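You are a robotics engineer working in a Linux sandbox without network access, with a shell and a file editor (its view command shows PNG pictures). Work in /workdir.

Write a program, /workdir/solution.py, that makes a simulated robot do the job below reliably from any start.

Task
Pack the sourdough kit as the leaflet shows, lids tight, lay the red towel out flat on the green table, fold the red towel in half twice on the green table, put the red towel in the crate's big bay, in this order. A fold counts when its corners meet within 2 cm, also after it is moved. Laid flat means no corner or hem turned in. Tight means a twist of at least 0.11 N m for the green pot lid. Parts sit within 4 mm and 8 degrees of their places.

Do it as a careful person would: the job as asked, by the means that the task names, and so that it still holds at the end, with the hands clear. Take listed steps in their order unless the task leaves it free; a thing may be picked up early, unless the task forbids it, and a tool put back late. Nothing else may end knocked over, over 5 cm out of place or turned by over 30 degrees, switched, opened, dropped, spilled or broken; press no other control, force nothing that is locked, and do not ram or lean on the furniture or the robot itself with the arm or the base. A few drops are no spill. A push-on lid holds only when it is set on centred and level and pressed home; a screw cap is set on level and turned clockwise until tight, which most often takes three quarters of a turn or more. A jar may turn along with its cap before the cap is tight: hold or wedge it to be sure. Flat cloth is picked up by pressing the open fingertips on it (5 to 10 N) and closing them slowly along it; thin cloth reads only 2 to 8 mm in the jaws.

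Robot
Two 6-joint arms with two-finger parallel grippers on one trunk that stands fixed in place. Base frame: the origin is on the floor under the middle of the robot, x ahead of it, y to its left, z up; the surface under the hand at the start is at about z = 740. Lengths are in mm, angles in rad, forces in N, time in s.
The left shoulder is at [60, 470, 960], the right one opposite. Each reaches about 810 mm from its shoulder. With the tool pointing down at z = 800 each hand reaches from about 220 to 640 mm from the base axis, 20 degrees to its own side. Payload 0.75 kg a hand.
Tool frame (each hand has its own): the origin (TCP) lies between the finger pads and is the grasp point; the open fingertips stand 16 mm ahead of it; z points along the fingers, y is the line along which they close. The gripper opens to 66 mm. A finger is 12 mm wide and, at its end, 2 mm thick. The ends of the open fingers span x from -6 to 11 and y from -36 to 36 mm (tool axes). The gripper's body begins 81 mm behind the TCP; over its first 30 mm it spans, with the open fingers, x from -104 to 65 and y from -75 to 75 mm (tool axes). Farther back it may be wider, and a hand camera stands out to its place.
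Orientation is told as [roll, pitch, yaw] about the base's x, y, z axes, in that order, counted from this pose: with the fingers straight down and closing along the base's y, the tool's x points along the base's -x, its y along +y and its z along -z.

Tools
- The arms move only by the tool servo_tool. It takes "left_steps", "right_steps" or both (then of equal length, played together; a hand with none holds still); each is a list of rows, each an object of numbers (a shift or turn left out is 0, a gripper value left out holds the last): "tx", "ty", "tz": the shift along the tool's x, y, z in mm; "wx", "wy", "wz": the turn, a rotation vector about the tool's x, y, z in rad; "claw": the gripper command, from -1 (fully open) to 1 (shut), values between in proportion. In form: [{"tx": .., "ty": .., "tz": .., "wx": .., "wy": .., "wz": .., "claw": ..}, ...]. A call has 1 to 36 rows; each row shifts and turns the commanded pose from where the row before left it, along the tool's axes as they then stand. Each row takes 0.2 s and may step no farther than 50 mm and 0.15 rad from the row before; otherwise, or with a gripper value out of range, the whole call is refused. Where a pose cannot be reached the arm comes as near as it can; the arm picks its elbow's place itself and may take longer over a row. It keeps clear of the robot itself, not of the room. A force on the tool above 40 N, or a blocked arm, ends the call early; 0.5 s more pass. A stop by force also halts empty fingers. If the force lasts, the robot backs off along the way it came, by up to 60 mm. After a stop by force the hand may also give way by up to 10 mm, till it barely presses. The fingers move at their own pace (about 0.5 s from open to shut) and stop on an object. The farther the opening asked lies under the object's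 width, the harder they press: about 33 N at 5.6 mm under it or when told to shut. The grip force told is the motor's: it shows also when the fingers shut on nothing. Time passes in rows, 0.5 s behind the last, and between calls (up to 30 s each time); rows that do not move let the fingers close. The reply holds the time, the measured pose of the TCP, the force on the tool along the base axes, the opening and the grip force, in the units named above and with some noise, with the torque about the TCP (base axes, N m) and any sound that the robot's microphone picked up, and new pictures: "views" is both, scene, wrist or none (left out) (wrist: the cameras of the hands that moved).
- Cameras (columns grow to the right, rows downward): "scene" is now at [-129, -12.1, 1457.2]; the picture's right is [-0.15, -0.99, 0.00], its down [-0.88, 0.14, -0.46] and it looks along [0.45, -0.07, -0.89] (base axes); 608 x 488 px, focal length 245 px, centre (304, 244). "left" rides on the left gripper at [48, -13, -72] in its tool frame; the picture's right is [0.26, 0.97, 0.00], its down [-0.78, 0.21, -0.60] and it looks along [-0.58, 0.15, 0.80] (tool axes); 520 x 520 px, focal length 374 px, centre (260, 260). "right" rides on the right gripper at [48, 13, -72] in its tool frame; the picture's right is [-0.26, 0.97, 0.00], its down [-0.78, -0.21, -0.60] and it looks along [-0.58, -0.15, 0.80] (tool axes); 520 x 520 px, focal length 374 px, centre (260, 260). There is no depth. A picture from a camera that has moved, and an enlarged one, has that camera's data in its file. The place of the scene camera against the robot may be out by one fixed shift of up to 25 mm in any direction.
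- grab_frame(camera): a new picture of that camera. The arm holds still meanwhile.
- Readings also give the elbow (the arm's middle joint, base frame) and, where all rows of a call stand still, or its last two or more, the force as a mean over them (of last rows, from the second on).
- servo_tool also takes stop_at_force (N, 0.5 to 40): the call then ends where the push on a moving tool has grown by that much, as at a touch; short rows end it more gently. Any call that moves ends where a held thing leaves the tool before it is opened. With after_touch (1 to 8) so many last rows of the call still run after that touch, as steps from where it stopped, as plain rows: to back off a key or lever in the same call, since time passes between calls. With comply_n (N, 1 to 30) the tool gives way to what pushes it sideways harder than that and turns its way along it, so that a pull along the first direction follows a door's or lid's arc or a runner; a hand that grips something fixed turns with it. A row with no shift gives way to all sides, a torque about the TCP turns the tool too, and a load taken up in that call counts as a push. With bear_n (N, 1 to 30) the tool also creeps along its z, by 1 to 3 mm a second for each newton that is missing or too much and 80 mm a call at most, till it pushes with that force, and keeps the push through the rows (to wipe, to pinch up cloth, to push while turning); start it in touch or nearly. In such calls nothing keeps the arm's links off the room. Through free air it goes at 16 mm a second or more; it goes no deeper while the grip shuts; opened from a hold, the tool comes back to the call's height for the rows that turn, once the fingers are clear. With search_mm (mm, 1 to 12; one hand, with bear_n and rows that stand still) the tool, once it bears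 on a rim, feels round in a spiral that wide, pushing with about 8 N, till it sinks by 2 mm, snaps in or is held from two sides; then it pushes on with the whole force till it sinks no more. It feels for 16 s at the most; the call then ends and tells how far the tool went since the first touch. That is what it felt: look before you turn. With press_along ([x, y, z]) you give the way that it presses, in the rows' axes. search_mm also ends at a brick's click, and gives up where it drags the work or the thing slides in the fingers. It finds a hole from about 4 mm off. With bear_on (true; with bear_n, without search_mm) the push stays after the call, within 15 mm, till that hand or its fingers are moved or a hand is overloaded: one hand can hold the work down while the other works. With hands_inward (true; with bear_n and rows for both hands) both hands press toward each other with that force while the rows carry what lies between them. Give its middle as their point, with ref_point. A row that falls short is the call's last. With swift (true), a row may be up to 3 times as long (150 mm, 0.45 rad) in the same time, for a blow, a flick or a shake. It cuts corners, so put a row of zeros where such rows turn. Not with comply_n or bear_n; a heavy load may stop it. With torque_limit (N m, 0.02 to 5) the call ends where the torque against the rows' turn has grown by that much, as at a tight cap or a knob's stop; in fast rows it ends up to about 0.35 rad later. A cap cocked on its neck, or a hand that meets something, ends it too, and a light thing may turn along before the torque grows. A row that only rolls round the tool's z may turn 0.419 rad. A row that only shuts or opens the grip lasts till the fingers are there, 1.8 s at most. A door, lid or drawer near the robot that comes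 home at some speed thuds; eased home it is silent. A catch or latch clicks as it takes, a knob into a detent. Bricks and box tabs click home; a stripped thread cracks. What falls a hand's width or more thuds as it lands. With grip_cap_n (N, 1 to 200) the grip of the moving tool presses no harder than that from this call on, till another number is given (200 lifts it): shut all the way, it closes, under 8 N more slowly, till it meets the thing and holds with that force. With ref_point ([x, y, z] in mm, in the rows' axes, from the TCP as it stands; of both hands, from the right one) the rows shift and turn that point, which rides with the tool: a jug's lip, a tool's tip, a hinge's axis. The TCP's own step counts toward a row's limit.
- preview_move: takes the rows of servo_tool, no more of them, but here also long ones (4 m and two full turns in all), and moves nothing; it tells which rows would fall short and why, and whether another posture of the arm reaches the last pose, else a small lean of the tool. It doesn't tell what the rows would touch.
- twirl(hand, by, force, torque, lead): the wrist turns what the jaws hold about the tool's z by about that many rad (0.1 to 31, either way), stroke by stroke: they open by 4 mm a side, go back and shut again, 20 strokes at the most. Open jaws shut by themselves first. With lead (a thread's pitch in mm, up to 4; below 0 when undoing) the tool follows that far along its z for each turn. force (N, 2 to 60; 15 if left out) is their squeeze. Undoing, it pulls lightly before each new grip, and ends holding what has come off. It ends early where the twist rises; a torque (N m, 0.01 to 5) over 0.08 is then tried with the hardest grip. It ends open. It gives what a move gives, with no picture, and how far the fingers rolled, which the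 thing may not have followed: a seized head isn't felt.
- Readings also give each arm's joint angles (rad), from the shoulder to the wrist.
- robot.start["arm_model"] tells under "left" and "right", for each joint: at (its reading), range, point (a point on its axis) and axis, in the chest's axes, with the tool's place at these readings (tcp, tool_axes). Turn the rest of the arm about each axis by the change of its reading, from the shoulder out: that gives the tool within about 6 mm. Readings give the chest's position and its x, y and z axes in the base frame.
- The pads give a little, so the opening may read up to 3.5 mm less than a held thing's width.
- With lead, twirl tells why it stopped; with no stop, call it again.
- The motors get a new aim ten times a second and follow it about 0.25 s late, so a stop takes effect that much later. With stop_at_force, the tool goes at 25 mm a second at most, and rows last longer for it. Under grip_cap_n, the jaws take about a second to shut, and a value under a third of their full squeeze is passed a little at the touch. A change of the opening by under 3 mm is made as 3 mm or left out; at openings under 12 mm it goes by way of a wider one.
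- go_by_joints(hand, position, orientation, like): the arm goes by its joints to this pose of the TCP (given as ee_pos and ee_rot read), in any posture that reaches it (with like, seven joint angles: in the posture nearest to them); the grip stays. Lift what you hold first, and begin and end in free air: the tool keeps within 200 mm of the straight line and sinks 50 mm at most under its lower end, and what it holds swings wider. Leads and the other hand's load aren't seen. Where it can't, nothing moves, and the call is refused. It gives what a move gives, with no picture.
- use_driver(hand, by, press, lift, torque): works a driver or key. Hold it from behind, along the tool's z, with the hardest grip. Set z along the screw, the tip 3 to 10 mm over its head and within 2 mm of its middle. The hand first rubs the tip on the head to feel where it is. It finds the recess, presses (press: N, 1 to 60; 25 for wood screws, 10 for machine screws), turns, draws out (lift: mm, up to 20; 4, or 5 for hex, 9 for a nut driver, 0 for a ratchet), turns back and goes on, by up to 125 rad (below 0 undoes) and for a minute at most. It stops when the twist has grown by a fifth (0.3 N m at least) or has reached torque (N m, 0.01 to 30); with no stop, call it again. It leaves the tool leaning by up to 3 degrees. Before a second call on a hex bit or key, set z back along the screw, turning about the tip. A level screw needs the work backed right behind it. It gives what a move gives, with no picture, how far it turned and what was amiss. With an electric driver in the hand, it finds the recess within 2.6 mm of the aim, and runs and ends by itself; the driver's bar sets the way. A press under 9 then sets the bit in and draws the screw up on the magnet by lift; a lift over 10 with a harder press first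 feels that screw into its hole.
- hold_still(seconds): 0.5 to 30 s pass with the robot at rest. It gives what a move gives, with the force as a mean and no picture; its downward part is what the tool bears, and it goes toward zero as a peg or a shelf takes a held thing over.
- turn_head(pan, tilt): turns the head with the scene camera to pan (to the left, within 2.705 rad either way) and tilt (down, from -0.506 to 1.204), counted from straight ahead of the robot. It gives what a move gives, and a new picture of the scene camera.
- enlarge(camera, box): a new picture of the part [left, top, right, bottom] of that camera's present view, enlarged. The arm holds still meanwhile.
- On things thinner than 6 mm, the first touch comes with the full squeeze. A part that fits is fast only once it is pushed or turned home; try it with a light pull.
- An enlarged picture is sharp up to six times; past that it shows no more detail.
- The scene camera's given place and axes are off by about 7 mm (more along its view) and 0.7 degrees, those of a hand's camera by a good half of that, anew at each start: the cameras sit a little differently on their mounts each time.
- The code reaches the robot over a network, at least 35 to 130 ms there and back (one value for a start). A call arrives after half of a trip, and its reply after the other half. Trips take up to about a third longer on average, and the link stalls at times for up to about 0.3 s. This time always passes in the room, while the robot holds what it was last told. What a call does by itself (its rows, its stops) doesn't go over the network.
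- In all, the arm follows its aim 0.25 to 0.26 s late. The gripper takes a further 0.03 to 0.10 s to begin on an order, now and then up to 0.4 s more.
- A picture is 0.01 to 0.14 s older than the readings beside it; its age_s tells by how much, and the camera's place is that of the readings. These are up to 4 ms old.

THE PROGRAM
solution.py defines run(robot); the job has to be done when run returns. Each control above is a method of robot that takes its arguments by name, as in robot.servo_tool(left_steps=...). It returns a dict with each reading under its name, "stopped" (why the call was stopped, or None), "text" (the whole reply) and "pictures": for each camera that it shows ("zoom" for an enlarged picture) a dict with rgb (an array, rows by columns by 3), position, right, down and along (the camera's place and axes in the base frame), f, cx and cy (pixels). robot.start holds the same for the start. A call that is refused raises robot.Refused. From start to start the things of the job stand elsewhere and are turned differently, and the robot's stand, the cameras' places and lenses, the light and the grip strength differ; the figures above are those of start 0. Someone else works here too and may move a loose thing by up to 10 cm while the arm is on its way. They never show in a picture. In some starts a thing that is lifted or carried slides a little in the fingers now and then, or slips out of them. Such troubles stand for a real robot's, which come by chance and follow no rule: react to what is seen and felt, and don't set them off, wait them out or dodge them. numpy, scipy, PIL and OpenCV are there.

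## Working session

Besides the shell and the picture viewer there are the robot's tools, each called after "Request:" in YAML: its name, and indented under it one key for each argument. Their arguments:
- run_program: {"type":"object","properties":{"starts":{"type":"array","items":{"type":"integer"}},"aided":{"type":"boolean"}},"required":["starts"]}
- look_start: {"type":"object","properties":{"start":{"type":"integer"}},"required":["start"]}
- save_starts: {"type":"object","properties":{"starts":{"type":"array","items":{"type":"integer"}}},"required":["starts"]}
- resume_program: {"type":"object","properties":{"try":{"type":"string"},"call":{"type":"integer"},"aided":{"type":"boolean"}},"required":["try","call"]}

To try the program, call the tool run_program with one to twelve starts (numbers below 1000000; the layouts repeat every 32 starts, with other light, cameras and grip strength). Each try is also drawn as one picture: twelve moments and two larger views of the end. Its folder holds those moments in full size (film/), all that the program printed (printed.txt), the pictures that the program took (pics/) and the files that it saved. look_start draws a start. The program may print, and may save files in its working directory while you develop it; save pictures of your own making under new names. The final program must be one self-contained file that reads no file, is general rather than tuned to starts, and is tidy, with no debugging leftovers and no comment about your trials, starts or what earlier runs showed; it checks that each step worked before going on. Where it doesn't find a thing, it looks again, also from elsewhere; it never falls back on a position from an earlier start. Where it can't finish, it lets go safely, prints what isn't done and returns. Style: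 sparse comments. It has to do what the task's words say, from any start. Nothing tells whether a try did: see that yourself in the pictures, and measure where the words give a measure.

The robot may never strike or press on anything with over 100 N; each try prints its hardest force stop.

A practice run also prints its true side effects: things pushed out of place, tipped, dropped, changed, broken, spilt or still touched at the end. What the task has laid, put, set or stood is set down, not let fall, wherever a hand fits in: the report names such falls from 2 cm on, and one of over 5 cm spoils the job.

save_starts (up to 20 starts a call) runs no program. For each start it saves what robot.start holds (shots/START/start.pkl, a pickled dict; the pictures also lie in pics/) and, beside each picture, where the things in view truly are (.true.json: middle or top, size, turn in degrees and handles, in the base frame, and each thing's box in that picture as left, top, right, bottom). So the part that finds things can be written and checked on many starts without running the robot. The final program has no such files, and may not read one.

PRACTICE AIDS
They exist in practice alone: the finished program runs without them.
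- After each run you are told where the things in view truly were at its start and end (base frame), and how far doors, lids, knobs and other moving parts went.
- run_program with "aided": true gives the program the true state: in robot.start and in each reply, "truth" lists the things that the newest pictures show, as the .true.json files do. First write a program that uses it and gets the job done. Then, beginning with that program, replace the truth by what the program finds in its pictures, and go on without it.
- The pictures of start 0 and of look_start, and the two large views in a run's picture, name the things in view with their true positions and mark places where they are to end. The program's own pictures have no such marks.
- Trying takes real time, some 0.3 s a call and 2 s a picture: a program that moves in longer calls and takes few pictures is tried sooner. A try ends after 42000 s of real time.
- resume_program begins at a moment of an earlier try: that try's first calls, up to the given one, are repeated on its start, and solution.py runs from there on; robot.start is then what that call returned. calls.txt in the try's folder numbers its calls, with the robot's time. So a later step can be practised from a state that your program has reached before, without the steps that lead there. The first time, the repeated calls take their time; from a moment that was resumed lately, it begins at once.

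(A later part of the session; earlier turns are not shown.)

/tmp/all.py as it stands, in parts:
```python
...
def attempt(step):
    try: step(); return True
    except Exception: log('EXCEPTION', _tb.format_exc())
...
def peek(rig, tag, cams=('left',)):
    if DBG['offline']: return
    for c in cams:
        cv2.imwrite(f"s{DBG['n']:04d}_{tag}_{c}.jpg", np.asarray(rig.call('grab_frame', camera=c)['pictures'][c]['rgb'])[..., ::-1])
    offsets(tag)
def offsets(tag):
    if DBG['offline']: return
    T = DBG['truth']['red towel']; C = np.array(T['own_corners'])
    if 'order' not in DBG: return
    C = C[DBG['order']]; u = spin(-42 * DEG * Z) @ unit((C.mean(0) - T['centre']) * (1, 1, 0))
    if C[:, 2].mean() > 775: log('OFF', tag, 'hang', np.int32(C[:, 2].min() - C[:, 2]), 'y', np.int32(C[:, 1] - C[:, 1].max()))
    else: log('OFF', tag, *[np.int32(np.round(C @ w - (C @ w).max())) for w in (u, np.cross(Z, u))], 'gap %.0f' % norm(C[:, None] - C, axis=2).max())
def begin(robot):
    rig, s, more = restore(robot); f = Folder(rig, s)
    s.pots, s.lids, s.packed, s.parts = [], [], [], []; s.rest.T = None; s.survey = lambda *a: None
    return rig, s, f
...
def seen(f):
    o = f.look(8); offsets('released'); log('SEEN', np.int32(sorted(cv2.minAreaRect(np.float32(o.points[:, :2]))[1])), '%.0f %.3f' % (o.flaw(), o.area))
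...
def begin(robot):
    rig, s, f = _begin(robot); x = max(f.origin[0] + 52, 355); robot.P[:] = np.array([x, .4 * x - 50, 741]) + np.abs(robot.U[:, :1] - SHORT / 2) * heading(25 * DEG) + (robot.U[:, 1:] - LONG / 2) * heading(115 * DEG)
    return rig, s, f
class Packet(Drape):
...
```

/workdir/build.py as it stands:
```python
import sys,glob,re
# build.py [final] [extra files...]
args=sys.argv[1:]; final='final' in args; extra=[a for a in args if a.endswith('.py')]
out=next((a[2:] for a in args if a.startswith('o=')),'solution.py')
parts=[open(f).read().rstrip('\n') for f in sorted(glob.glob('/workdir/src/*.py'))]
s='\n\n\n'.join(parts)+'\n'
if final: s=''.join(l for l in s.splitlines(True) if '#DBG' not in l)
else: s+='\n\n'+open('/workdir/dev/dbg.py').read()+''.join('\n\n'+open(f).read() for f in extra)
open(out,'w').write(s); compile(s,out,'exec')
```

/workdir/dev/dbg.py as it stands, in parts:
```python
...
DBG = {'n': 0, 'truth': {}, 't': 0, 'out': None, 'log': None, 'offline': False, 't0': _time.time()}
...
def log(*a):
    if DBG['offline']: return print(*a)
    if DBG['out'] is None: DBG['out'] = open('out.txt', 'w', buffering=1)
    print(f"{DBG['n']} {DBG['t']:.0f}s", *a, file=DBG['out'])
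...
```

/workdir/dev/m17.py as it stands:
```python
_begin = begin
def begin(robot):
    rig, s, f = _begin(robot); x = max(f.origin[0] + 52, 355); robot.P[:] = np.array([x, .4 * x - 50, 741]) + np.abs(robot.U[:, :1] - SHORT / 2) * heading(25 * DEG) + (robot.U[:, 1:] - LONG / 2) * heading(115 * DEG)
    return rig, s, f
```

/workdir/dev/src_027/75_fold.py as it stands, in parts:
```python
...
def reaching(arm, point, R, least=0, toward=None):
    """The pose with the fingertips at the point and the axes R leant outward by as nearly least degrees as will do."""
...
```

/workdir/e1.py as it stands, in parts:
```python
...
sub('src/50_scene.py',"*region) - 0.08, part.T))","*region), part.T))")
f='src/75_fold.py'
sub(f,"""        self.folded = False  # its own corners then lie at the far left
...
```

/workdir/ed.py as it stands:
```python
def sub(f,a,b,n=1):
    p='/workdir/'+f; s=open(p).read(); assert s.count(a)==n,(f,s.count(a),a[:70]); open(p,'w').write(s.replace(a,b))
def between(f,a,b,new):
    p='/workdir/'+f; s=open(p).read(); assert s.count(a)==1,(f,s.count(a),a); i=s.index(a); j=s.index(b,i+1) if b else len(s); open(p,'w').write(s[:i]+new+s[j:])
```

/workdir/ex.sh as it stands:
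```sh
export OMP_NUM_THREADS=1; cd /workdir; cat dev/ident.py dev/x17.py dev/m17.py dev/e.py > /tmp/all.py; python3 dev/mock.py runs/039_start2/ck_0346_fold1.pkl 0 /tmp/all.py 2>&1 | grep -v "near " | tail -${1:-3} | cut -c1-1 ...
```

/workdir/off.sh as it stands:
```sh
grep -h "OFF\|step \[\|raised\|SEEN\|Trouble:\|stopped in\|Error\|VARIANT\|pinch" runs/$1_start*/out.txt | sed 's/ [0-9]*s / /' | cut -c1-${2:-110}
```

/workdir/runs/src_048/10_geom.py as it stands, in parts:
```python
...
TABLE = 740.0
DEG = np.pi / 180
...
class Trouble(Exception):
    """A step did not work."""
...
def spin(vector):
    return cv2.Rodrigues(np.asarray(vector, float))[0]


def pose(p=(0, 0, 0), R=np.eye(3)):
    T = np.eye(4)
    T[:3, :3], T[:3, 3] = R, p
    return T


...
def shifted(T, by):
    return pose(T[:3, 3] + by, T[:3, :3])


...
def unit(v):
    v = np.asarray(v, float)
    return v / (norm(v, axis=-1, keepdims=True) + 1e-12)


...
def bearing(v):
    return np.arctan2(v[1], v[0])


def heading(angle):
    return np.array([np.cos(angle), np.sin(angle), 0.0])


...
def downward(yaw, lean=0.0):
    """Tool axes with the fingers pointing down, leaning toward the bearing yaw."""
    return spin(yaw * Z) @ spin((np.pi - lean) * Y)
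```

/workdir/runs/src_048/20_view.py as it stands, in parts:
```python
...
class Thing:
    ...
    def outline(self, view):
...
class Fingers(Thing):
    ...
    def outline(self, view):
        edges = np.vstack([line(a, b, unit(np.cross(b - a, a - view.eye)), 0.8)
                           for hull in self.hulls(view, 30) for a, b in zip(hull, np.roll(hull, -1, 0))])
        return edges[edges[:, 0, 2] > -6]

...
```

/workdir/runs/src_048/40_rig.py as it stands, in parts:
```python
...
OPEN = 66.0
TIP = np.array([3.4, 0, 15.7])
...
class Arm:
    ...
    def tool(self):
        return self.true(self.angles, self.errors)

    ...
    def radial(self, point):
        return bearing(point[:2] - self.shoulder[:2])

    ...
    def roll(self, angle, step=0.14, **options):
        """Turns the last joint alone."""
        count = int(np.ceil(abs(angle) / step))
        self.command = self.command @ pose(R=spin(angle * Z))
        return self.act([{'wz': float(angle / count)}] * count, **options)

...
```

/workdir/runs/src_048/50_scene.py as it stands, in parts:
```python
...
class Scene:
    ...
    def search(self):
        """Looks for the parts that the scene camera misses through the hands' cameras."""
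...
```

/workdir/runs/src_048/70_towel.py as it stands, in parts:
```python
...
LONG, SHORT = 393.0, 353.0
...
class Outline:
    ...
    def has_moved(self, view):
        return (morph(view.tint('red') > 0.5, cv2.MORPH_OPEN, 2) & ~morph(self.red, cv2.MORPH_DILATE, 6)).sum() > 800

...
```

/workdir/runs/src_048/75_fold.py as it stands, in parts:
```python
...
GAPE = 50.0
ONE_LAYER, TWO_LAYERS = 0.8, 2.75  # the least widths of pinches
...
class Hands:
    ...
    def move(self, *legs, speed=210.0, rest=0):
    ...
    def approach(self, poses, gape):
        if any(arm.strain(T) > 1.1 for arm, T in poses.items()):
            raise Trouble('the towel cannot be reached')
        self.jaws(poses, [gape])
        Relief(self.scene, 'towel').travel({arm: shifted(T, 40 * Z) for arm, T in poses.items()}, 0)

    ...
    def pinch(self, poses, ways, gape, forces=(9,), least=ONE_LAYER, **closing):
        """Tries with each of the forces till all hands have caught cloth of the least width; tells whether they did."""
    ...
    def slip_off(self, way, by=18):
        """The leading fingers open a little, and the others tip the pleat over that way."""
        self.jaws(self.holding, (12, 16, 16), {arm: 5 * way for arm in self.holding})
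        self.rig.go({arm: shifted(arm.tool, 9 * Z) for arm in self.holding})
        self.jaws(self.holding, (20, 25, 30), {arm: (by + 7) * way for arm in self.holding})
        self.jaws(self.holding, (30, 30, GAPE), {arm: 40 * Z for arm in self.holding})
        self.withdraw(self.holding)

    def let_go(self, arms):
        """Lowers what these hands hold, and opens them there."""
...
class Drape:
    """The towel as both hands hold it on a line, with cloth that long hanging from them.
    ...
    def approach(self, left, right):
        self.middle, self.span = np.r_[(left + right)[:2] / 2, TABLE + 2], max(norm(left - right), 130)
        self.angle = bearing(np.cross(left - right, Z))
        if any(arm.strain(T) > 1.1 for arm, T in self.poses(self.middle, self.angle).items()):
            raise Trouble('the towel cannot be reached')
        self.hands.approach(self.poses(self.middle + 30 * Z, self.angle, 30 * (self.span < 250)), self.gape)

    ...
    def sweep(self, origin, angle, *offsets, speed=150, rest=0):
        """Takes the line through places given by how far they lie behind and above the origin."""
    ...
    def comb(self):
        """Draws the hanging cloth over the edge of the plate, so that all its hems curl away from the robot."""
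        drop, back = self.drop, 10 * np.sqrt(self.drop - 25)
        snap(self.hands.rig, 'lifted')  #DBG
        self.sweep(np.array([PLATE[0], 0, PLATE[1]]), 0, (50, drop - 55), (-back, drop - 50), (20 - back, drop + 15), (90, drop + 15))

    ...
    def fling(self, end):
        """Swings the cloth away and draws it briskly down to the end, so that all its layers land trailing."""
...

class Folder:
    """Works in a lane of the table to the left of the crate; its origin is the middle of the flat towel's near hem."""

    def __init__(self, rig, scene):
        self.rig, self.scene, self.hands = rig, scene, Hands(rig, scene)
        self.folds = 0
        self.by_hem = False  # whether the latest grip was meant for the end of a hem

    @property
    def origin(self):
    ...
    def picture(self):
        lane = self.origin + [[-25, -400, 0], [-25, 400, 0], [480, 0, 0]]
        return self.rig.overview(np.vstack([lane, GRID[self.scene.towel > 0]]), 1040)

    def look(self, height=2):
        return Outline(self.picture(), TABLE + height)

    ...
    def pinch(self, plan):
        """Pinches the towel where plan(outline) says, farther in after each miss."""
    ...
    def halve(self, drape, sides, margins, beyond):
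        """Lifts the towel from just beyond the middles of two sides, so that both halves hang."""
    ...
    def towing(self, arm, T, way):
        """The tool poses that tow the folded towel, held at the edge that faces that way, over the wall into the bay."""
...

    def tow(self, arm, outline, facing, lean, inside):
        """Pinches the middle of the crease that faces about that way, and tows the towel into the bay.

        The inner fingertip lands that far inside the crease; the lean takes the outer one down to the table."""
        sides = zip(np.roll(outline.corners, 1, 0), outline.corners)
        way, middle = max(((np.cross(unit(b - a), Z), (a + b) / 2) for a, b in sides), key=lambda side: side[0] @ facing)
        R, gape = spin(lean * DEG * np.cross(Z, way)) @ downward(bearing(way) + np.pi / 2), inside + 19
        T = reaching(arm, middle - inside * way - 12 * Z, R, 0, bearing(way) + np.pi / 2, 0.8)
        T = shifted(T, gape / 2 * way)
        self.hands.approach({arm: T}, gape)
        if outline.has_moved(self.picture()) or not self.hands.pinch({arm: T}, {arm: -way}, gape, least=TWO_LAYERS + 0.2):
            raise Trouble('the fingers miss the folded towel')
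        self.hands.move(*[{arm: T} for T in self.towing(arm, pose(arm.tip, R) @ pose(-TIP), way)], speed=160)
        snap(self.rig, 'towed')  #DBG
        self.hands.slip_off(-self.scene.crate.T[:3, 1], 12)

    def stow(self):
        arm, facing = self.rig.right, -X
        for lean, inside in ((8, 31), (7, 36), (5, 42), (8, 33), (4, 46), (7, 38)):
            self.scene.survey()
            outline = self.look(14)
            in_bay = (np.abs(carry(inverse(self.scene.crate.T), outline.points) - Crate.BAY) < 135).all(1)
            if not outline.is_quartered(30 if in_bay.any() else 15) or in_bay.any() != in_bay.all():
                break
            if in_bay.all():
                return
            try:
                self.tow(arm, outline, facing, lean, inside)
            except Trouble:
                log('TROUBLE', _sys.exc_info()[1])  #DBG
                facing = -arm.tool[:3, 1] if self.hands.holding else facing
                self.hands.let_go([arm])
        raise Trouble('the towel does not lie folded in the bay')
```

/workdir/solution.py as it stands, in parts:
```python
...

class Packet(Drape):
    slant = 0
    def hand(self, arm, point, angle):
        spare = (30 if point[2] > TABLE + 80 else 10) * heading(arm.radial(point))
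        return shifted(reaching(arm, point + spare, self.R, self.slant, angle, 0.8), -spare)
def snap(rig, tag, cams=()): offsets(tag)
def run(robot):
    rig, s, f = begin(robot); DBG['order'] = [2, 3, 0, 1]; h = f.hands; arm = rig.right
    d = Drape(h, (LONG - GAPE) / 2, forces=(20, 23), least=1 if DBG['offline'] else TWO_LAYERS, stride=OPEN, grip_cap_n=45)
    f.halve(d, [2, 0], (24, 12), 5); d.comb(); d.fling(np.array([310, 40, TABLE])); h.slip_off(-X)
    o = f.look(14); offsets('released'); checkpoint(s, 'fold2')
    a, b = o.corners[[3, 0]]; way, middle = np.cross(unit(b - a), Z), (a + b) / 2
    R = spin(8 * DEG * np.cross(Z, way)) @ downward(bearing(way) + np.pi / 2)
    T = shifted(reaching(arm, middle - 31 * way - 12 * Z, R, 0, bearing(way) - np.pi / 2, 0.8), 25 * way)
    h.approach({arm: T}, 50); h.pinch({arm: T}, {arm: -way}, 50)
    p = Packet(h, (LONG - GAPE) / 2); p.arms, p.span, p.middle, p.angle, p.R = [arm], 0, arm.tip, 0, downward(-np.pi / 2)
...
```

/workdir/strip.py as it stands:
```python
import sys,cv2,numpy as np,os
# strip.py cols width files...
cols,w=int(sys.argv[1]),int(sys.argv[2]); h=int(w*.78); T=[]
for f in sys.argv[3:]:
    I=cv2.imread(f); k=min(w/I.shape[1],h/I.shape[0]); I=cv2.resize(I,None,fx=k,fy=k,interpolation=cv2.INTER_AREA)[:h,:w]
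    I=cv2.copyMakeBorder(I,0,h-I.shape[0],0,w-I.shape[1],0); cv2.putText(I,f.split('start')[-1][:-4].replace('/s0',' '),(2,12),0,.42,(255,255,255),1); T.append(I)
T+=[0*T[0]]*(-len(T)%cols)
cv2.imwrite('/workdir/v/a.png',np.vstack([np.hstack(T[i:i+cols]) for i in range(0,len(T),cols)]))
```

```bash
cd /workdir; export OMP_NUM_THREADS=1; grep -h " fold1 " runs/048_start*/out.txt | cut -c1-120; grep -h " fold2 " runs/048_start*/out.txt | cut -c1-80 | tr '\n' ';'; cat > /tmp/p.py <<'EOF'
exec(open('/workdir/ed.py').read())
F='src/75_fold.py'
sub(F,'''class Folder:
''','''class Packet(Drape):
    """The folded towel as one hand holds it, by the middle of its crease and leaning by slant degrees."""

    def __init__(self, hands, arm, slant):
        super().__init__(hands, LONG / 2 - 20)
        self.arms, self.slant = [arm], slant
        self.middle, self.angle, self.span = arm.tip, bearing(arm.tool[:3, 1]), 0

    def hand(self, arm, point, angle):
        spare = (30 if point[2] > TABLE + 80 else 10) * heading(arm.radial(point))
        return shifted(reaching(arm, point + spare, downward(angle - np.pi / 2), self.slant, angle, 0.8), -spare)


class Folder:
''')
between(F,'    def tow(self, arm','    def stow(self)','''    def take_crease(self, arm, outline, facing, lean, inside):
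        """Pinches the middle of the crease that faces about that way; returns the way it faces and the hand's axes.

        The inner fingertip lands that far inside the crease; the lean takes the outer one down to the table."""
        sides = zip(np.roll(outline.corners, 1, 0), outline.corners)
        way, middle = max(((np.cross(unit(b - a), Z), (a + b) / 2) for a, b in sides), key=lambda side: side[0] @ facing)
        R, gape = spin(lean * DEG * np.cross(Z, way)) @ downward(bearing(way) + np.pi / 2), inside + 19
        outward = max(np.cross(way, (Z, -Z)), key=heading(arm.radial(middle)).dot)
        T = shifted(reaching(arm, middle - inside * way - 12 * Z, R, 0, bearing(outward), 0.8), gape / 2 * way)
        self.hands.approach({arm: T}, gape)
        if outline.has_moved(self.picture()) or not self.hands.pinch({arm: T}, {arm: -way}, gape, least=TWO_LAYERS + 0.2):
            raise Trouble('the fingers miss the folded towel')
        return way, R

    def tow(self, arm, way, R):
        self.hands.move(*[{arm: T} for T in self.towing(arm, pose(arm.tip, R) @ pose(-TIP), way)], speed=160)
        snap(self.rig, 'towed')  #DBG
        self.hands.slip_off(-self.scene.crate.T[:3, 1], 12)

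''')
sub(F,"self.tow(arm, outline, facing, lean, inside)","self.tow(arm, *self.take_crease(arm, outline, facing, lean, inside))")
EOF
python3 /tmp/p.py; grep -n "def stow" -B3 -A3 src/75_fold.py
cat > dev/e.py <<'EOF'
def snap(rig, tag, cams=()): offsets(tag)
def grab(f, arm):
    for lean, inside in ((8, 31), (7, 36), (5, 42), (8, 33)):
        try: return f.take_crease(arm, f.look(14), -X, lean, inside)
        except Trouble:
            if DBG['offline']: return -X, arm.tool[:3, :3]
            log('VARIANT missed'); peek(f.rig, 'missed', ['right']); f.hands.let_go([arm])
def run(robot):
    rig, s, f = begin(robot); DBG['order'] = [2, 3, 0, 1]; h = f.hands; arm = rig.right
    d = Drape(h, (LONG - GAPE) / 2, forces=(20, 23), least=1 if DBG['offline'] else TWO_LAYERS, stride=OPEN, grip_cap_n=45)
    f.halve(d, [2, 0], (24, 12), 5); d.comb(); d.fling(np.array([310, 40, TABLE])); h.slip_off(-X); offsets('released')
    grab(f, arm); offsets('taken')
    p = Packet(h, arm, 0)
    for p.slant, x in ((0, 310), (30, 345), (0, 310)):
        p.sweep(p.middle, 0, (30, 100), (40, 215)); peek(rig, 'up', ['right', 'left'][:1 + (x > 320)]); p.fling(np.array([x, 10, TABLE])); log('VARIANT', p.slant, arm.width)
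    h.slip_off(-X, 12); seen(f)
    attempt(lambda: f.tow(arm, *grab(f, arm))); f.look(14); offsets('end')
EOF
bash ex.sh 30
```

```text
957 1274s fold1 [33 32 33 34 30 34 32 34 34 34 35 31 35 35] [False False False False] True
1267 1835s fold1 [21 18 25 23 29 32 30 33 33 33 33 33 33 33] [False False False False] False
1040 1336s fold1 [33 33 33 35 34 34 34 33 33 34 35 33 33 33] [False False False False] True
988 1450s fold1 [33 34 33 33 34 33 33 33 32 32 35 30 33 34] [False False False False] True
1040 1423s fold1 [35 38 36 36 34 39 39 39 38 36 35 35 34 36] [False False False False] True
1331 1959s fold1 [51 45 44 41 39 38 36 35 33 33 33 32 34 34] [False  True False False] True
1092 1574s fold1 [33 32 31 33 32 33 34 33 33 34 34 35 38 37] [False False False False] True
1345 2016s fold1 [32 30 33 38 33 32 33 32 33 33 34 36 34 34] [False False False False] True
887 1221s fold1 [33 34 33 35 34 35 34 34 33 33 35 34 32 33] [False False False False] True
977 1363s fold1 [34 36 33 32 31 29 28 26 34 31 32 33 32 32] [False False False False] True
1201 1751s fold1 [51 50 47 43 41 37 36 34 34 33 35 31 31 35] [False  True False False] False
1450 2187s fold1 [30 35 34 34 32 32 34 34 34 31 31 29 30 34] [False False False False] True
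1216 1768s fold1 [30 37 33 33 32 32 33 33 33 32 32 34 35 35] [False False False False] True
1075 1515s fold1 [33 33 34 35 32 32 30 29 32 34 30 34 32 35] [False False False False] True
923 1232s fold1 [32 30 30 30 31 33 35 35 35 36 36 35 34 33] [False False False False] True
1032 1428s fold1 [36 34 34 34 34 36 35 33 33 34 34 33 35 32] [False False False False] True
1213 1745s fold1 [33 32 35 32 31 33 32 32 32 33 34 34 36 33] [False False False False] True
1559 2412s fold1 [32 32 32 32 31 32 32 32 34 36 35 30 31 32] [ True False False False] True
982 1321s fold2 True 24 [181 214];1066 1379s fold2 True 4 [193 214];1013 1496s fold2 True 26 [186 211];1066 1470s fold2 True 23 [186 204];1117 1622s fold2 True 2 [181 212];1370 2062s fold2 True 17 [187 205];913 1266s fold2 True 4 [229 242];1003 1411s fold2 True 4 [182 205];1476 2234s fold2 True 17 [181 212];1241 1812s fold2 True 2 [186 202];1100 1561s fold2 True 55 [206 212];949 1279s fold2 True 14 [182 200];1057 1474s fold2 True 2 [183 218];1242 1804s fold2 True 32 [182 212];621-        snap(self.rig, 'towed')  #DBG
622-        self.hands.slip_off(-self.scene.crate.T[:3, 1], 12)
623-
624:    def stow(self):
625-        arm, facing = self.rig.right, -X
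626-        for lean, inside in ((8, 31), (7, 36), (5, 42), (8, 33), (4, 46), (7, 38)):
627-            self.scene.survey()
  moved True [('left', array([0.12, 0.02, 0.05]), 2.5, 25, [0, 0, 0]), ('right', array([ 1.59,  3.98, 10.52]), 2.5, 25, [0, 0, 0])]
  moved True [('left', array([0.12, 0.03, 0.05]), 2.5, 25, [0, 0, 0]), ('right', array([ 1.54,  3.89, 10.58]), 2.5, 25, [0, 0, 0])]
  flung 27.199999999999953 [(array([0.06, 0.1 , 0.06]), 2.5), (array([ 1.72,  4.  , 10.51]), 2.5)]
  moved True [('left', array([0.09, 0.06, 0.04]), 2.5, 25, [0, 0, 0]), ('right', array([1.41, 3.54, 9.53]), 2.5, 25, [0, 0, 0])]
  look 0.19 37 [173.34 158.56 247.92 140.77] [[330, -37], [469, -115], [431, 129], [291, 130]]
pinch right [341.19  53.67 742.  ] lean 8 [-2.46 -5.44 -0.  ] 2.5 50 9
  raised [('right', 2.5)]
  moved True [('right', array([-1.64,  1.06,  0.1 ]), 2.5, 84, [0, 0, 0])]
  moved True [('right', array([ 1.56, -0.84, -0.02]), 2.5, 21, [0, 0, 0])]
  flung 81.80000000000054 [(array([ 2.69,  4.63, 14.6 ]), 2.5)]
  moved True [('right', array([-0.03, -0.06, -0.04]), 2.5, 0, [0, 0, 0])]
VARIANT 0 2.5
  moved True [('right', array([-1.69,  1.05,  0.22]), 2.5, 30, [0, 0, 0])]
  moved True [('right', array([ 1.91, -0.61,  0.5 ]), 2.5, 30, [0, 0, 0])]
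  flung 113.60000000000089 [(array([-0.1 , -0.18,  0.15]), 2.5)]
  moved True [('right', array([-0.5 , -1.42, -3.33]), 2.5, 42, [0, 0, 0])]
VARIANT 30 2.5
  moved True [('right', array([0.34, 1.11, 2.89]), 2.5, 28, [0, 0, 0])]
  moved True [('right', array([ 0.01,  0.03, -0.21]), 2.5, 21, [0, 0, 0])]
  flung 145.2000000000002 [(array([ 2.69,  4.63, 14.6 ]), 2.5)]
  moved True [('right', array([-0.03, -0.06, -0.04]), 2.5, 0, [0, 0, 0])]
VARIANT 0 2.5
  look 0.10 21 [ 88.74 123.18 126.92 140.22] [[339, -60], [459, -32], [431, 91], [309, 23]]
SEEN [127 144] 21 0.099
  look 0.10 21 [ 88.32 122.94 124.12 138.8 ] [[335, -59], [455, -32], [427, 88], [305, 23]]
pinch right [349.32  -7.79 742.  ] lean 8 [-2.92 -5.09 -0.  ] 2.5 50 9
  raised [('right', 2.5)]
  moved True [('right', array([-0.37,  0.13, -0.58]), 2.5, 8, [0, 0, 0])]
  look 0.20 55 [271.36 143.08 277.73 148.52] [[457, -443], [520, -315], [441, -49], [379, -184]]
time 185.59999999999843
```

```bash
cd /workdir; export OMP_NUM_THREADS=1; sed -i 's/h = f.hands; arm = rig.right/h = f.hands; arm = rig.left/; s/np.array(\[x, 10, TABLE\])/np.array([x, 40, TABLE])/; s/attempt(lambda: f.tow(arm, \*grab(f, arm)))/arm = rig.right; attempt(lambda: f.tow(arm, *grab(f, arm)))/; s/\[.right., .left.\]\[:1/["left", "right"][:1/; s/peek(f.rig, .missed., \[.right.\])/peek(f.rig, "missed", [arm.side])/' dev/e.py; bash ex.sh 25
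```

```text
pinch left [341.19  53.67 742.  ] lean 8 [-2.48  5.13 -0.02] 2.5 50 9
  raised [('left', 2.5)]
  moved True [('left', array([-0.26, -0.25,  0.29]), 2.5, 4, [0, 0, 0])]
  moved True [('left', array([ 0.02, -0.03, -0.22]), 2.5, 0, [0, 0, 0])]
  flung 56.00000000000022 [(array([-0.03,  0.05,  0.  ]), 2.5)]
  moved True [('left', array([-0.46,  0.86, -2.16]), 2.5, 0, [0, 0, 0])]
VARIANT 0 2.5
  moved True [('left', array([ 0.46, -0.9 ,  2.26]), 2.5, 30, [0, 0, 0])]
  moved True [('left', array([ 0.02, -0.03, -0.14]), 2.5, 30, [0, 0, 0])]
  flung 64.0000000000003 [(array([ 0.25, -0.61,  1.93]), 2.5)]
  moved True [('left', array([-0.01,  0.01, -0.02]), 2.5, 30, [0, 0, 0])]
VARIANT 30 2.5
  moved True [('left', array([ 0.18, -0.3 ,  0.78]), 2.5, 7, [0, 0, 0])]
  moved True [('left', array([-0.16,  0.25, -0.75]), 2.5, 0, [0, 0, 0])]
  flung 72.00000000000036 [(array([-0.03,  0.05,  0.  ]), 2.5)]
  moved True [('left', array([-0.46,  0.86, -2.16]), 2.5, 0, [0, 0, 0])]
VARIANT 0 2.5
  look 0.09 15 [114.57 153.52 121.17  83.79] [[296, 20], [431, -50], [473, 63], [391, 83]]
SEEN [119 157] 15 0.093
  look 0.09 16 [114.78 153.33 119.46  82.26] [[291, 20], [427, -49], [468, 62], [388, 82]]
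pinch right [356.61  25.39 742.  ] lean 8 [-3.14 -4.24 -0.  ] 2.5 50 9
  raised [('right', 2.5)]
  moved True [('right', array([-0.05,  0.04,  0.68]), 2.5, 8, [0, 0, 0])]
  look 0.15 31 [251.94 136.29 162.19 143.03] [[465, -448], [515, -321], [513, -159], [380, -211]]
time 134.8000000000006
```

Request:
resume_program:
  try: "039_start2"
  call: 346
  aided: true

```text
start 2: the program ran to its end; ended at 758 s after 122 calls; force stops 0; side effects: sk starter on the floor; sk flour on the floor; sk flour lid on the floor; sk seed on the floor; sk seed lid on the floor; sk salt on the floor; picture: runs/052_start2/film.png
truly, at the start (base frame, mm): sourdough kit crate middle [601.0, -340.0, 758.0], turned -119.0 degrees; starter pot middle [514.0, 232.0, 771.0], turned 154.0 degrees; flour pot middle [348.0, 358.0, 768.0], turned -118.0 degrees; seed pot middle [606.0, 85.0, 765.0], turned -117.0 degrees; salt pot middle [610.0, 405.0, 762.0], turned -74.0 degrees; round flour brush middle [424.0, 236.0, 768.0], turned 0.0 degrees; small bowl scraper middle [533.0, 440.0, 776.0], turned -112.0 degrees; green pot lid middle [604.0, 278.0, 747.0], turned 161.0 degrees; yellow pot lid middle [488.0, 95.0, 747.0], turned -158.0 degrees; purple pot lid middle [507.0, 334.0, 747.0], turned -180.0 degrees; blue pot lid middle [320.0, 178.0, 747.0], turned -120.0 degrees; red towel middle [410.0, -37.0, 758.0], its own corners [[470.0, 22.0, 741.0], [540.0, -83.0, 752.0], [350.0, -58.0, 741.0], [351.0, 77.0, 741.0]], 29% lying open; green table top [600.0, -20.0, 740.0], turned -90.0 degrees; crate's big bay top [656.0, -370.0, 745.0], turned -119.0 degrees; scraper rest middle [533.0, 440.0, 749.0], turned -112.0 degrees
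truly, at the end (base frame, mm): sourdough kit crate middle [464.0, -419.0, 758.0], turned -9.0 degrees; green pot lid middle [591.0, 351.0, 747.0], turned 164.0 degrees; red towel middle [418.0, 20.0, 749.0], its own corners [[543.0, 47.0, 741.0], [497.0, 88.0, 743.0], [532.0, 72.0, 741.0], [542.0, 55.0, 741.0]], 24% lying open; green table top [600.0, -20.0, 740.0], turned -90.0 degrees; crate's big bay top [474.0, -358.0, 745.0], turned -9.0 degrees
```

```bash
cd /workdir; bash off.sh 052; ls runs/052_start2
```

```text
9 pinch left [511.9 159.4 742. ] lean 17 [-1.5  0.3  0.6] 7.2 50.0 20
9 pinch right [387.9 101.  742. ] lean 33 [1.2 0.2 0.3] 5.2 50.0 20
10   raised [('left', 5.2), ('right', 4.9)]
11 OFF lifted hang [-7 -2  0 -7] y [  0 -26 -55 -73]
13 OFF hung [-13   0 -17  -8] [  0 -16 -53 -63] gap 64
15 OFF laid [-13  -4   0  -4] [  0 -10 -41 -39] gap 43
21 OFF released [-14  -5   0  -4] [  0 -10 -41 -40] gap 44
28 pinch left [316.6  45.2 742. ] lean 8 [-8.  -4.8  0.3] 3.5 50 9
29   raised [('left', 2.3)]
29 VARIANT missed
30 OFF missed [-12  -4   0  -8] [  0 -10 -41 -40] gap 43
40 pinch left [323.2  45.8 742. ] lean 7 [-7.1 -7.5 -0.2] 2.0 55 9
41   raised [('left', 2.0)]
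41 VARIANT missed
42 OFF missed [-12  -4   0 -14] [  0 -10 -41 -40] gap 43
52 pinch left [340.5  42.2 742. ] lean 5 [-6.4 -8.6  1.8] 8.1 61 9
53   raised [('left', 3.5)]
53 OFF taken [-11  -4   0 -15] [  0 -10 -42 -39] gap 43
55 OFF up [-30 -22  -7   0] [  0  -5 -42 -55] gap 73
56 OFF hung [-8 -7 -6  0] [  0  -8 -29 -50] gap 60
58 OFF laid [-50 -34   0 -30] [-41 -45  -6   0] gap 61
58 VARIANT 0 4.1
61 OFF up [-46 -41 -14   0] [  0 -21 -21 -28] gap 68
62 OFF hung [-31 -34 -23   0] [  0 -15 -27 -46] gap 65
64 OFF laid [-11  -3   0 -42] [-13   0  -4  -4] gap 42
64 VARIANT 30 3.5
66 OFF up [-12 -21  -9   0] [  0 -15 -47 -42] gap 54
67 OFF hung [ -5 -27 -12   0] [  0 -14 -49 -55] gap 60
69 OFF laid [ -4  -2   0 -50] [-21 -30 -31   0] gap 60
69 VARIANT 0 2.6
77 OFF released [-17  -3   0 -63] [-11 -23 -25   0] gap 68
77 SEEN [168 228] 37 0.221
84 pinch right [312.9  57.  742. ] lean 8 [-8.3  3.7 -2.3] 5.5 50 9
85   raised [('right', 2.0)]
85 VARIANT missed
86 OFF missed [-18  -3   0 -59] [-10 -22 -23   0] gap 64
96 pinch right [331.5  52.4 742. ] lean 7 [-8.1  7.1 -1.9] 6.1 55 9
97   raised [('right', 2.0)]
97 VARIANT missed
98 OFF missed [-20  -5   0 -59] [ -7 -19 -23   0] gap 63
108 pinch right [355.7  49.3 742. ] lean 5 [-9.5  5.2 -0.8] 3.2 61 9
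109   raised [('right', 2.0)]
109 VARIANT missed
110 OFF missed [-20  -5   0 -59] [ -4 -17 -24   0] gap 64
115 VARIANT missed
116 OFF missed [-19  -4   0 -57] [ -3 -16 -23   0] gap 62
TypeError: Value after * must be an iterable, not NoneType
121 OFF end [-19  -4   0 -57] [ -3 -16 -23   0] gap 62
calls.txt
film
film.png
log.pkl
out.txt
pics
printed.txt
s0003_look.jpg
s0023_look.jpg
s0029_missed_left.jpg
s0035_look.jpg
s0041_missed_left.jpg
s0047_look.jpg
s0054_up_left.jpg
s0059_up_left.jpg
s0060_up_right.jpg
s0065_up_left.jpg
s0077_look.jpg
s0079_look.jpg
s0085_missed_right.jpg
s0091_look.jpg
s0097_missed_right.jpg
s0103_look.jpg
s0109_missed_right.jpg
s0115_look.jpg
s0115_missed_right.jpg
s0121_look.jpg
solution.py
v0003.pkl
v0023.pkl
v0035.pkl
v0047.pkl
v0077.pkl
v0079.pkl
v0091.pkl
v0103.pkl
v0115.pkl
v0121.pkl
```

```bash
cd /workdir; r=runs/052_start2; python3 strip.py 3 520 $r/s0023_look.jpg $r/s0029_missed_left.jpg $r/s0035_look.jpg $r/s0054_up_left.jpg $r/s0060_up_right.jpg $r/s0085_missed_right.jpg; grep -h -A1 -E "pinch right.* (50|55|61|52|65|57) 9$" runs/048_start*/out.txt | grep -A1 "lean [4-8] " | cut -c1-100 | tail -40
```

```text
1130 1636s pinch right [320.1  38.9 742. ] lean 8 [-8.6  5.5  1. ] 7.1 50 9
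1131 1637s   raised [('right', 4.8)]
--
1016 1424s pinch right [319.5  40.9 742. ] lean 8 [-9.7  8.9  0.8] 7.5 50 9
1017 1426s   raised [('right', 3.6)]
--
1489 2247s pinch right [316.5  41.  742. ] lean 8 [-6.5  4.6  1.8] 1.8 50 9
1490 2248s   raised [('right', 1.8)]
--
1506 2269s pinch right [329.7  39.3 742. ] lean 7 [-8.3  4.7  0.4] 2.4 55 9
1507 2271s   raised [('right', 2.1)]
--
1254 1825s pinch right [307.7  45.9 742. ] lean 8 [-5.7  3.5  1. ] 8.0 50 9
1255 1827s   raised [('right', 4.6)]
--
962 1292s pinch right [312.5  44.4 742. ] lean 8 [-8.6  3.9  0.1] 4.4 50 9
963 1294s   raised [('right', 4.2)]
```

View /workdir/v/a.png

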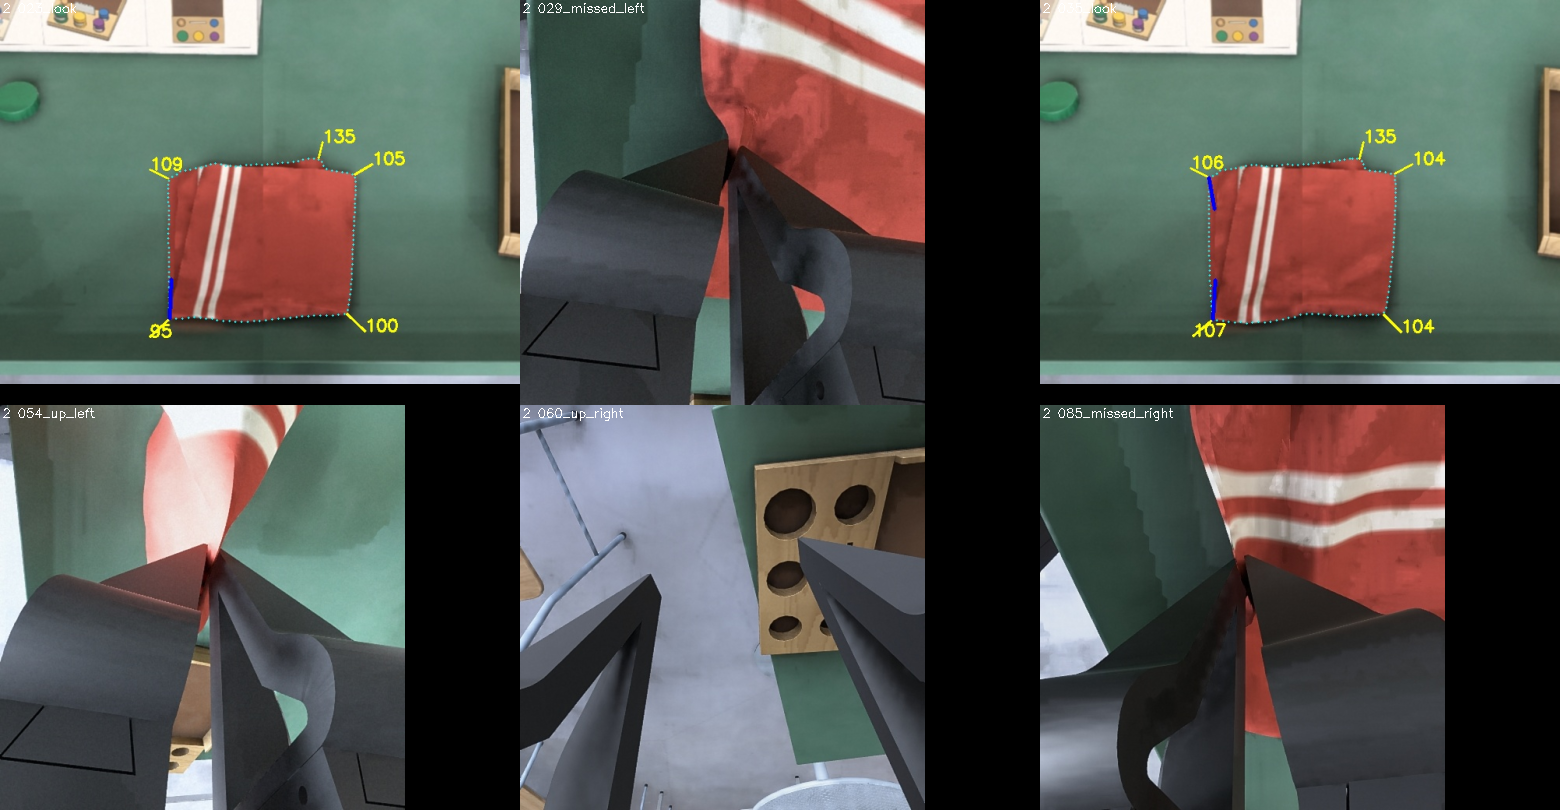

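```bash
cd /workdir; python3 - <<'EOF'
import glob,re
for d in sorted(glob.glob('runs/0[2-5]*_start*')):
    try: O=open(d+'/out.txt').read().splitlines()
    except: continue
    out=[]; armed=False
    for i,l in enumerate(O):
        if 'CHECKPOINT fold2' in l: armed=True; out.append('|')
        if 'CHECKPOINT aside' in l or 'CHECKPOINT flat' in l or 'TOWEL TROUBLE' in l: armed=False
        m=re.search(r'pinch (right) \[(.*?)\] lean (\d+) \[(.*?)\] ([\d.]+) ?(.*)',l)
        if armed and m:
            w=re.findall(r"', ([\d.]+)\)",O[i+1]) if 'raised' in O[i+1] else ['?']
            out.append('x%.0f L%s g%s miss%s %s>%s;'%(float(m[2].split()[0]),m[3],m[6].split()[0] if m[6] else '',[round(float(v)) for v in m[4].split()],m[5],w[0]))
    if len(''.join(out))>5: print(d[5:].replace('_start','/'),' '.join(out).replace(', ',','))
EOF
```

```text
025/10 | x283 L29 g50.0 miss[-4,1,52] 0.0>?;
026/10 | x307 L23 g50.0 miss[-5,0,-1] 1.8>?;
027/10 | x373 L30 g50.0 miss[-14,8,3] 4.5>?;
028/10 | x328 L30 g50.0 miss[-8,7,3] 4.0>?;
028/19 | x341 L29 g66.0 miss[-7,9,4] 6.2>?;
031/34 | x313 L33 g50.0 miss[-11,11,6] 6.5>?;
031/44 | x317 L34 g50.0 miss[-8,8,4] 6.4>?;
031/48 | x335 L34 g50.0 miss[-5,8,4] 3.1>?;
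031/50 | x336 L34 g50.0 miss[-7,7,4] 4.1>?;
031/55 | x303 L34 g40.7 miss[-2,2,4] 4.4>?;
035/0 | x311 L8 g50.0 miss[-9,5,0] 6.5>?; x444 L0 g50.0 miss[-6,8,6] 7.9>?;
035/2 | x312 L8 g50.0 miss[-8,4,-1] 4.6>?; x556 L0 g50.0 miss[6,1,6] 2.0>?;
035/4 | x318 L8 g50.0 miss[-7,5,0] 4.2>?; x452 L0 g50.0 miss[-9,12,6] 5.5>?;
035/7 | x436 L8 g28.1 miss[4,-1,4] 0.0>?; x434 L8 g50.0 miss[8,-2,2] 5.6>?;
037/64 | x313 L8 g50.0 miss[-4,4,0] 4.6>4.2; x503 L0 g50.0 miss[-6,12,6] 8.0>3.8;
037/65 | x312 L8 g50.0 miss[-8,9,5] 3.6>3.2;
037/68 | x316 L8 g50.0 miss[-8,3,0] 6.7>4.2;
037/78 | x313 L8 g50.0 miss[-10,6,2] 0.0>?; x312 L8 g50.0 miss[-9,6,2] 0.0>?; x312 L8 g50.0 miss[-11,6,0] 2.3>2.3;
037/79 | x308 L8 g50.0 miss[-4,4,1] 4.3>4.3; x458 L0 g50.0 miss[-1,-1,6] 3.4>3.5;
038/89 | x322 L8 g50.0 miss[-6,6,1] 4.4>3.9; x499 L0 g50.0 miss[-2,4,6] 9.8>8.3;
038/92 | x317 L8 g50.0 miss[-9,7,1] 6.8>2.0; x334 L8 g50.0 miss[-10,6,1] 0.0>?; x339 L8 g50.0 miss[-12,6,1] 4.4>?; x344 L8 g50.0 miss[-12,8,0] 4.1>1.7; x362 L8 g50.0 miss[-12,8,0] 3.1>2.4;
039/12 | x311 L3 g50.0 miss[-7,5,0] 2.5>2.3; x321 L3 g50.0 miss[-9,6,0] 2.5>2.3; x331 L3 g50.0 miss[-10,7,0] 3.0>3.0; x439 L0 g50.0 miss[-5,1,6] 8.6>7.8;
039/18 | x310 L3 g50.0 miss[-12,3,-1] 4.6>1.8; x317 L3 g50.0 miss[-10,3,-1] 5.1>1.9; x328 L3 g50.0 miss[-7,0,0] 3.0>3.0; x338 L0 g34.9 miss[-16,-5,6] 9.3>6.1;
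039/2 | x313 L3 g50.0 miss[-10,4,-2] 4.1>2.3;
039/3 | x307 L3 g50.0 miss[-9,3,-1] 5.0>1.8; x315 L3 g50.0 miss[-8,3,-1] 2.2>1.8; x326 L3 g50.0 miss[-7,5,0] 2.9>2.9; x333 L3 g50.0 miss[-6,3,0] 6.5>2.9; x339 L3 g50.0 miss[-9,5,0] 4.3>3.2;
048/114 | x320 L8 g50 miss[-9,6,1] 7.1>4.8; x356 L0 g33.7 miss[-16,-4,7] 4.2>2.7;
048/119 | x320 L8 g50 miss[-10,9,1] 7.5>3.6; x454 L0 g50.0 miss[-5,4,6] 10.2>9.9; | x316 L8 g50 miss[-6,5,2] 1.8>1.8; x330 L7 g55 miss[-8,5,0] 2.4>2.1;
048/123 | x308 L8 g50 miss[-6,4,1] 8.0>4.6; x403 L0 g50.0 miss[-4,0,6] 7.6>3.0;
048/96 | x312 L8 g50 miss[-9,4,0] 4.4>4.2; x476 L0 g50.0 miss[-5,9,6] 4.4>3.4;
051/2 | x309 L8 g50 miss[-10,6,-1] 5.5>?;
```

```bash
cd /workdir; ls -d runs/src_*; grep -n "def tow" -A32 runs/031_start34/solution.py | grep -v DBG | head -70
```

```text
runs/src_031
runs/src_032
runs/src_035
runs/src_037
runs/src_038
runs/src_039
runs/src_048
```

```bash
cd /workdir; grep -n "def stow" -B22 -A26 runs/src_031/75_fold.py | grep -v DBG | cut -c1-170; grep -n "def tow(" -A14 runs/src_032/75_fold.py | cut -c1-170; cd dev; python3 t121.py 031 035 037 038 | cut -c1-200
```

```text
471-        self.hands.approach({arm: start}, 0)
472-        self.hands.plough(arm, start, at(far - 23, left - 24))
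473-        self.hands.plough(arm, at(far - 38, left + 13), at(far - 38, left - 9))
474-        self.rig.park()
475-        return self.look(ground - TABLE + 8)
476-
477-    def fold_lengthwise(self):
478-        """Leaves the doubled towel aslant, so that each hand reaches the middle of one long side."""
479-        x = max(self.origin[0] + 65, 355)
480-        drape = Drape(self.hands, (SHORT - GAPE) / 2)
481-        outline = self.halve(drape, [3, 1], (18, 18), np.array([x, 1.3 * x - 376, TABLE]), 25 * DEG, 15)
482-        outline = self.iron(outline, [2, 1], 4)
484-        if not outline.measures(LONG, SHORT / 2 - 2, 15):
485-            raise Trouble('the first fold is uneven')
486-
487-    def fold_across(self):
488-        drape, angle = Drape(self.hands, (LONG - GAPE) / 2, doubled=self.rig.left), -15 * DEG
489-        outline = self.halve(drape, [2, 0], (24, 12), np.array([max(self.origin[0] + 15, 310), 145, TABLE]), angle, 40)
490-        if not self.square(self.iron(outline, [2], 8), angle).measures(SHORT / 2 - 5, LONG / 2 - 10, 28):
491-            raise Trouble('the second fold is uneven')
492-
493:    def stow(self):
494-        """Takes the folded towel by the pleat of its last fold and draws it into the bay over the far wall."""
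495-        def plan(outline, deeper):
496-            left, right = outline.corners[[3, 0]]
497-            along = unit(left - right)
498-            return np.array([left - 26 * along, right + 16 * along]) + deeper * np.cross(along, Z)
499-
500-        crate = self.scene.crate
501-        angle = bearing(crate.T[:3, 0])
502-        drape = self.lift(Drape(self.hands, (LONG - GAPE) / 2 - 4, NEAR), plan, 10)
503-        drape.lay(carry(crate.T, Crate.BAY - (76, 8, 0)), angle, 40)
504-        self.hands.slip_off(-heading(angle), 12)
505-        self.scene.survey()
506-        wall = carry(crate.T, Crate.BAY) @ crate.T[:3, 0] + 118
507-        outline = self.square(self.iron(self.look(10), [2], 12), bearing(crate.T[:3, 0]), TABLE + Crate.FLOOR, wall)
508-        inside = (np.abs(carry(inverse(crate.T), outline.points) - Crate.BAY) < 135).all()
509-        if not inside or not outline.measures(SHORT / 2 - 8, LONG / 2 - 18, 38):
510-            raise Trouble('the towel does not lie folded in the bay')
35/0 378 pre [199, 199, 192, 188] [0, -4, -10, -1] end [-17, -6, 0, -5] [0, -13, -1, -2] 17 bay [-3, 0, 0, -1] [-4, -11, -2, 0] [-1, 0, 0, 0] 12
35/0 379 pre [199, 199, 192, 188] [0, -4, -10, -1] end [-17, -6, 0, -5] [0, -13, -1, -2] 17 bay [-3, 0, 0, -1] [-4, -11, -2, 0] [-1, 0, 0, 0] 12
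35/2 343 pre [196, 198, 195, 191] [0, -4, -9, -5] end [-19, -5, 0, -9] [0, -11, -14, -6] 25 bay [-6, -1, 0, -3] [0, -2, -4, -1] [-11, -8, 0, -1] 13
35/2 344 pre [196, 198, 195, 191] [0, -4, -9, -5] end [-19, -5, 0, -9] [0, -11, -14, -6] 25 bay [-6, -1, 0, -3] [0, -2, -4, -1] [-11, -8, 0, -1] 13
35/2 350 pre [196, 198, 195, 191] [0, -4, -9, -5] end [-19, -7, 0, -10] [0, -8, -13, -4] 24 bay [-6, -1, 0, -3] [0, -2, -4, -1] [-11, -8, 0, -1] 13
35/2 351 pre [196, 198, 195, 191] [0, -4, -9, -5] end [-19, -7, 0, -10] [0, -8, -13, -4] 24 bay [-6, -1, 0, -3] [0, -2, -4, -1] [-11, -8, 0, -1] 13
35/4 374 pre [189, 193, 197, 198] [0, -2, -9, -6] end [-15, 0, -1, -3] [0, -7, -6, -3] 16 bay [-6, 0, -2, -1] [0, -3, -2, -1] [-4, -4, -2, 0] 7
35/4 375 pre [189, 193, 197, 198] [0, -2, -9, -6] end [-15, 0, -1, -3] [0, -7, -6, -3] 16 bay [-6, 0, -2, -1] [0, -3, -2, -1] [-4, -4, -2, 0] 7
35/7 432 pre [206, 197, 190, 176] [-8, 0, -18, -15] end [-1, 0, -30, -16] [-13, -16, 0, -19] 34 
35/7 433 pre [206, 197, 190, 176] [-8, 0, -18, -15] end [-1, 0, -30, -16] [-13, -16, 0, -19] 34 
35/7 439 pre [206, 197, 190, 176] [-8, 0, -18, -15] end [0, 0, -26, -13] [-13, -14, 0, -20] 29 
35/7 440 pre [206, 197, 190, 176] [-8, 0, -18, -15] end [0, 0, -26, -13] [-13, -14, 0, -20] 29 
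37/64 1032 pre [203, 209, 184, 184] [0, -8, -4, 0] end [-14, -1, 0, 0] [0, -9, -4, -3] 16 bay [-5, 0, -3, -3] [0, -8, -2, -2] [-12, -8, -7, 0] 12
37/65 1221 pre [191, 190, 205, 200] [0, -2, -7, -7] end [-18, -6, 0, -13] [0, -12, -10, -3] 21 bay [-2, -2, 0, -7] [0, -7, -5, 0] [-7, -1, 0, 0] 9
37/68 1406 pre [197, 199, 193, 189] [0, -8, -6, -4] end [-20, -8, 0, -3] [0, -17, -2, -8] 20 bay [-2, 0, 0, -3] [-3, -13, 0, -9] [-9, -4, -3, 0] 13
37/74 1009 pre [206, 207, 185, 185] [0, -7, -18, -15] end [-70, -4, 0, -55] [0, -112, -107, -21] 130 
37/78 945 pre [209, 202, 188, 184] [-8, 0, -13, -11] end [-10, -2, 0, -15] [-4, -9, -4, 0] 16 bay [-1, 0, -1, -18] [0, -6, -9, 0] [-12, -4, 0, -29] 34
37/79 1086 pre [208, 219, 170, 179] [0, 0, -25, -38] end [-31, 0, -20, 0] [-3, -14, 0, -13] 33 bay [-3, 0, -15, -32] [-10, -17, 0, 0] [-9, -6, -9, 0] 37
37/79 1385 pre [199, 202, 189, 190] [0, -10, -23, -30] end [-36, -6, -10, 0] [0, -25, -41, -60] 70 
37/83 900 pre [190, 197, 190, 196] [0, -3, -3, -19] end [-27, 0, -28, -13] [-16, -42, 0, -21] 50 
38/70 894 pre [196, 199, 197, 194] [0, -7, -6, 0] end [-39, -6, 0, -3] [0, -27, -27, -21] 47 
38/73 940 pre [212, 201, 185, 183] [-16, -4, 0, -3] end [-59, -17, -25, 0] [-154, -38, 0, -187] 189 
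38/86 1091 pre [184, 197, 182, 197] [-12, -8, 0, -11] end [-34, 0, -35, -17] [0, -22, -7, -18] 40 
38/89 905 pre [194, 195, 191, 195] [0, -6, -7, -6] end [-16, -6, 0, -1] [0, -14, -15, -9] 22 bay [-4, 0, 0, 0] [0, -9, -8, -6] [-4, -2, -1, 0] 11
38/92 908 pre [205, 198, 187, 182] [-6, 0, -11, -12] end [-12, -1, 0, -11] [-4, -11, -10, 0] 16 
20 mean [[-6.0, 6.0, 0.0, 0.0], [4.0, -5.0, 1.0, -1.0], [-1.0, -1.0, 1.0, 2.0]] sd [[9.0, 5.0, 10.0, 5.0], [4.0, 3.0, 7.0, 4.0], [2.0, 1.0, 2.0, 2.0]]
0 ['0.35/23', '0.45/22', '0.35/21', '0.55/19']
4 ['0.40/21', '0.50/19', '0.70/18', '0.60/17']
7 ['0.45/21', '0.70/18', '0.70/17', '0.60/15']
10 ['0.45/21', '0.70/18', '0.70/16', '0.60/16']
13 ['0.35/21', '0.65/18', '0.70/16', '0.60/16']
```

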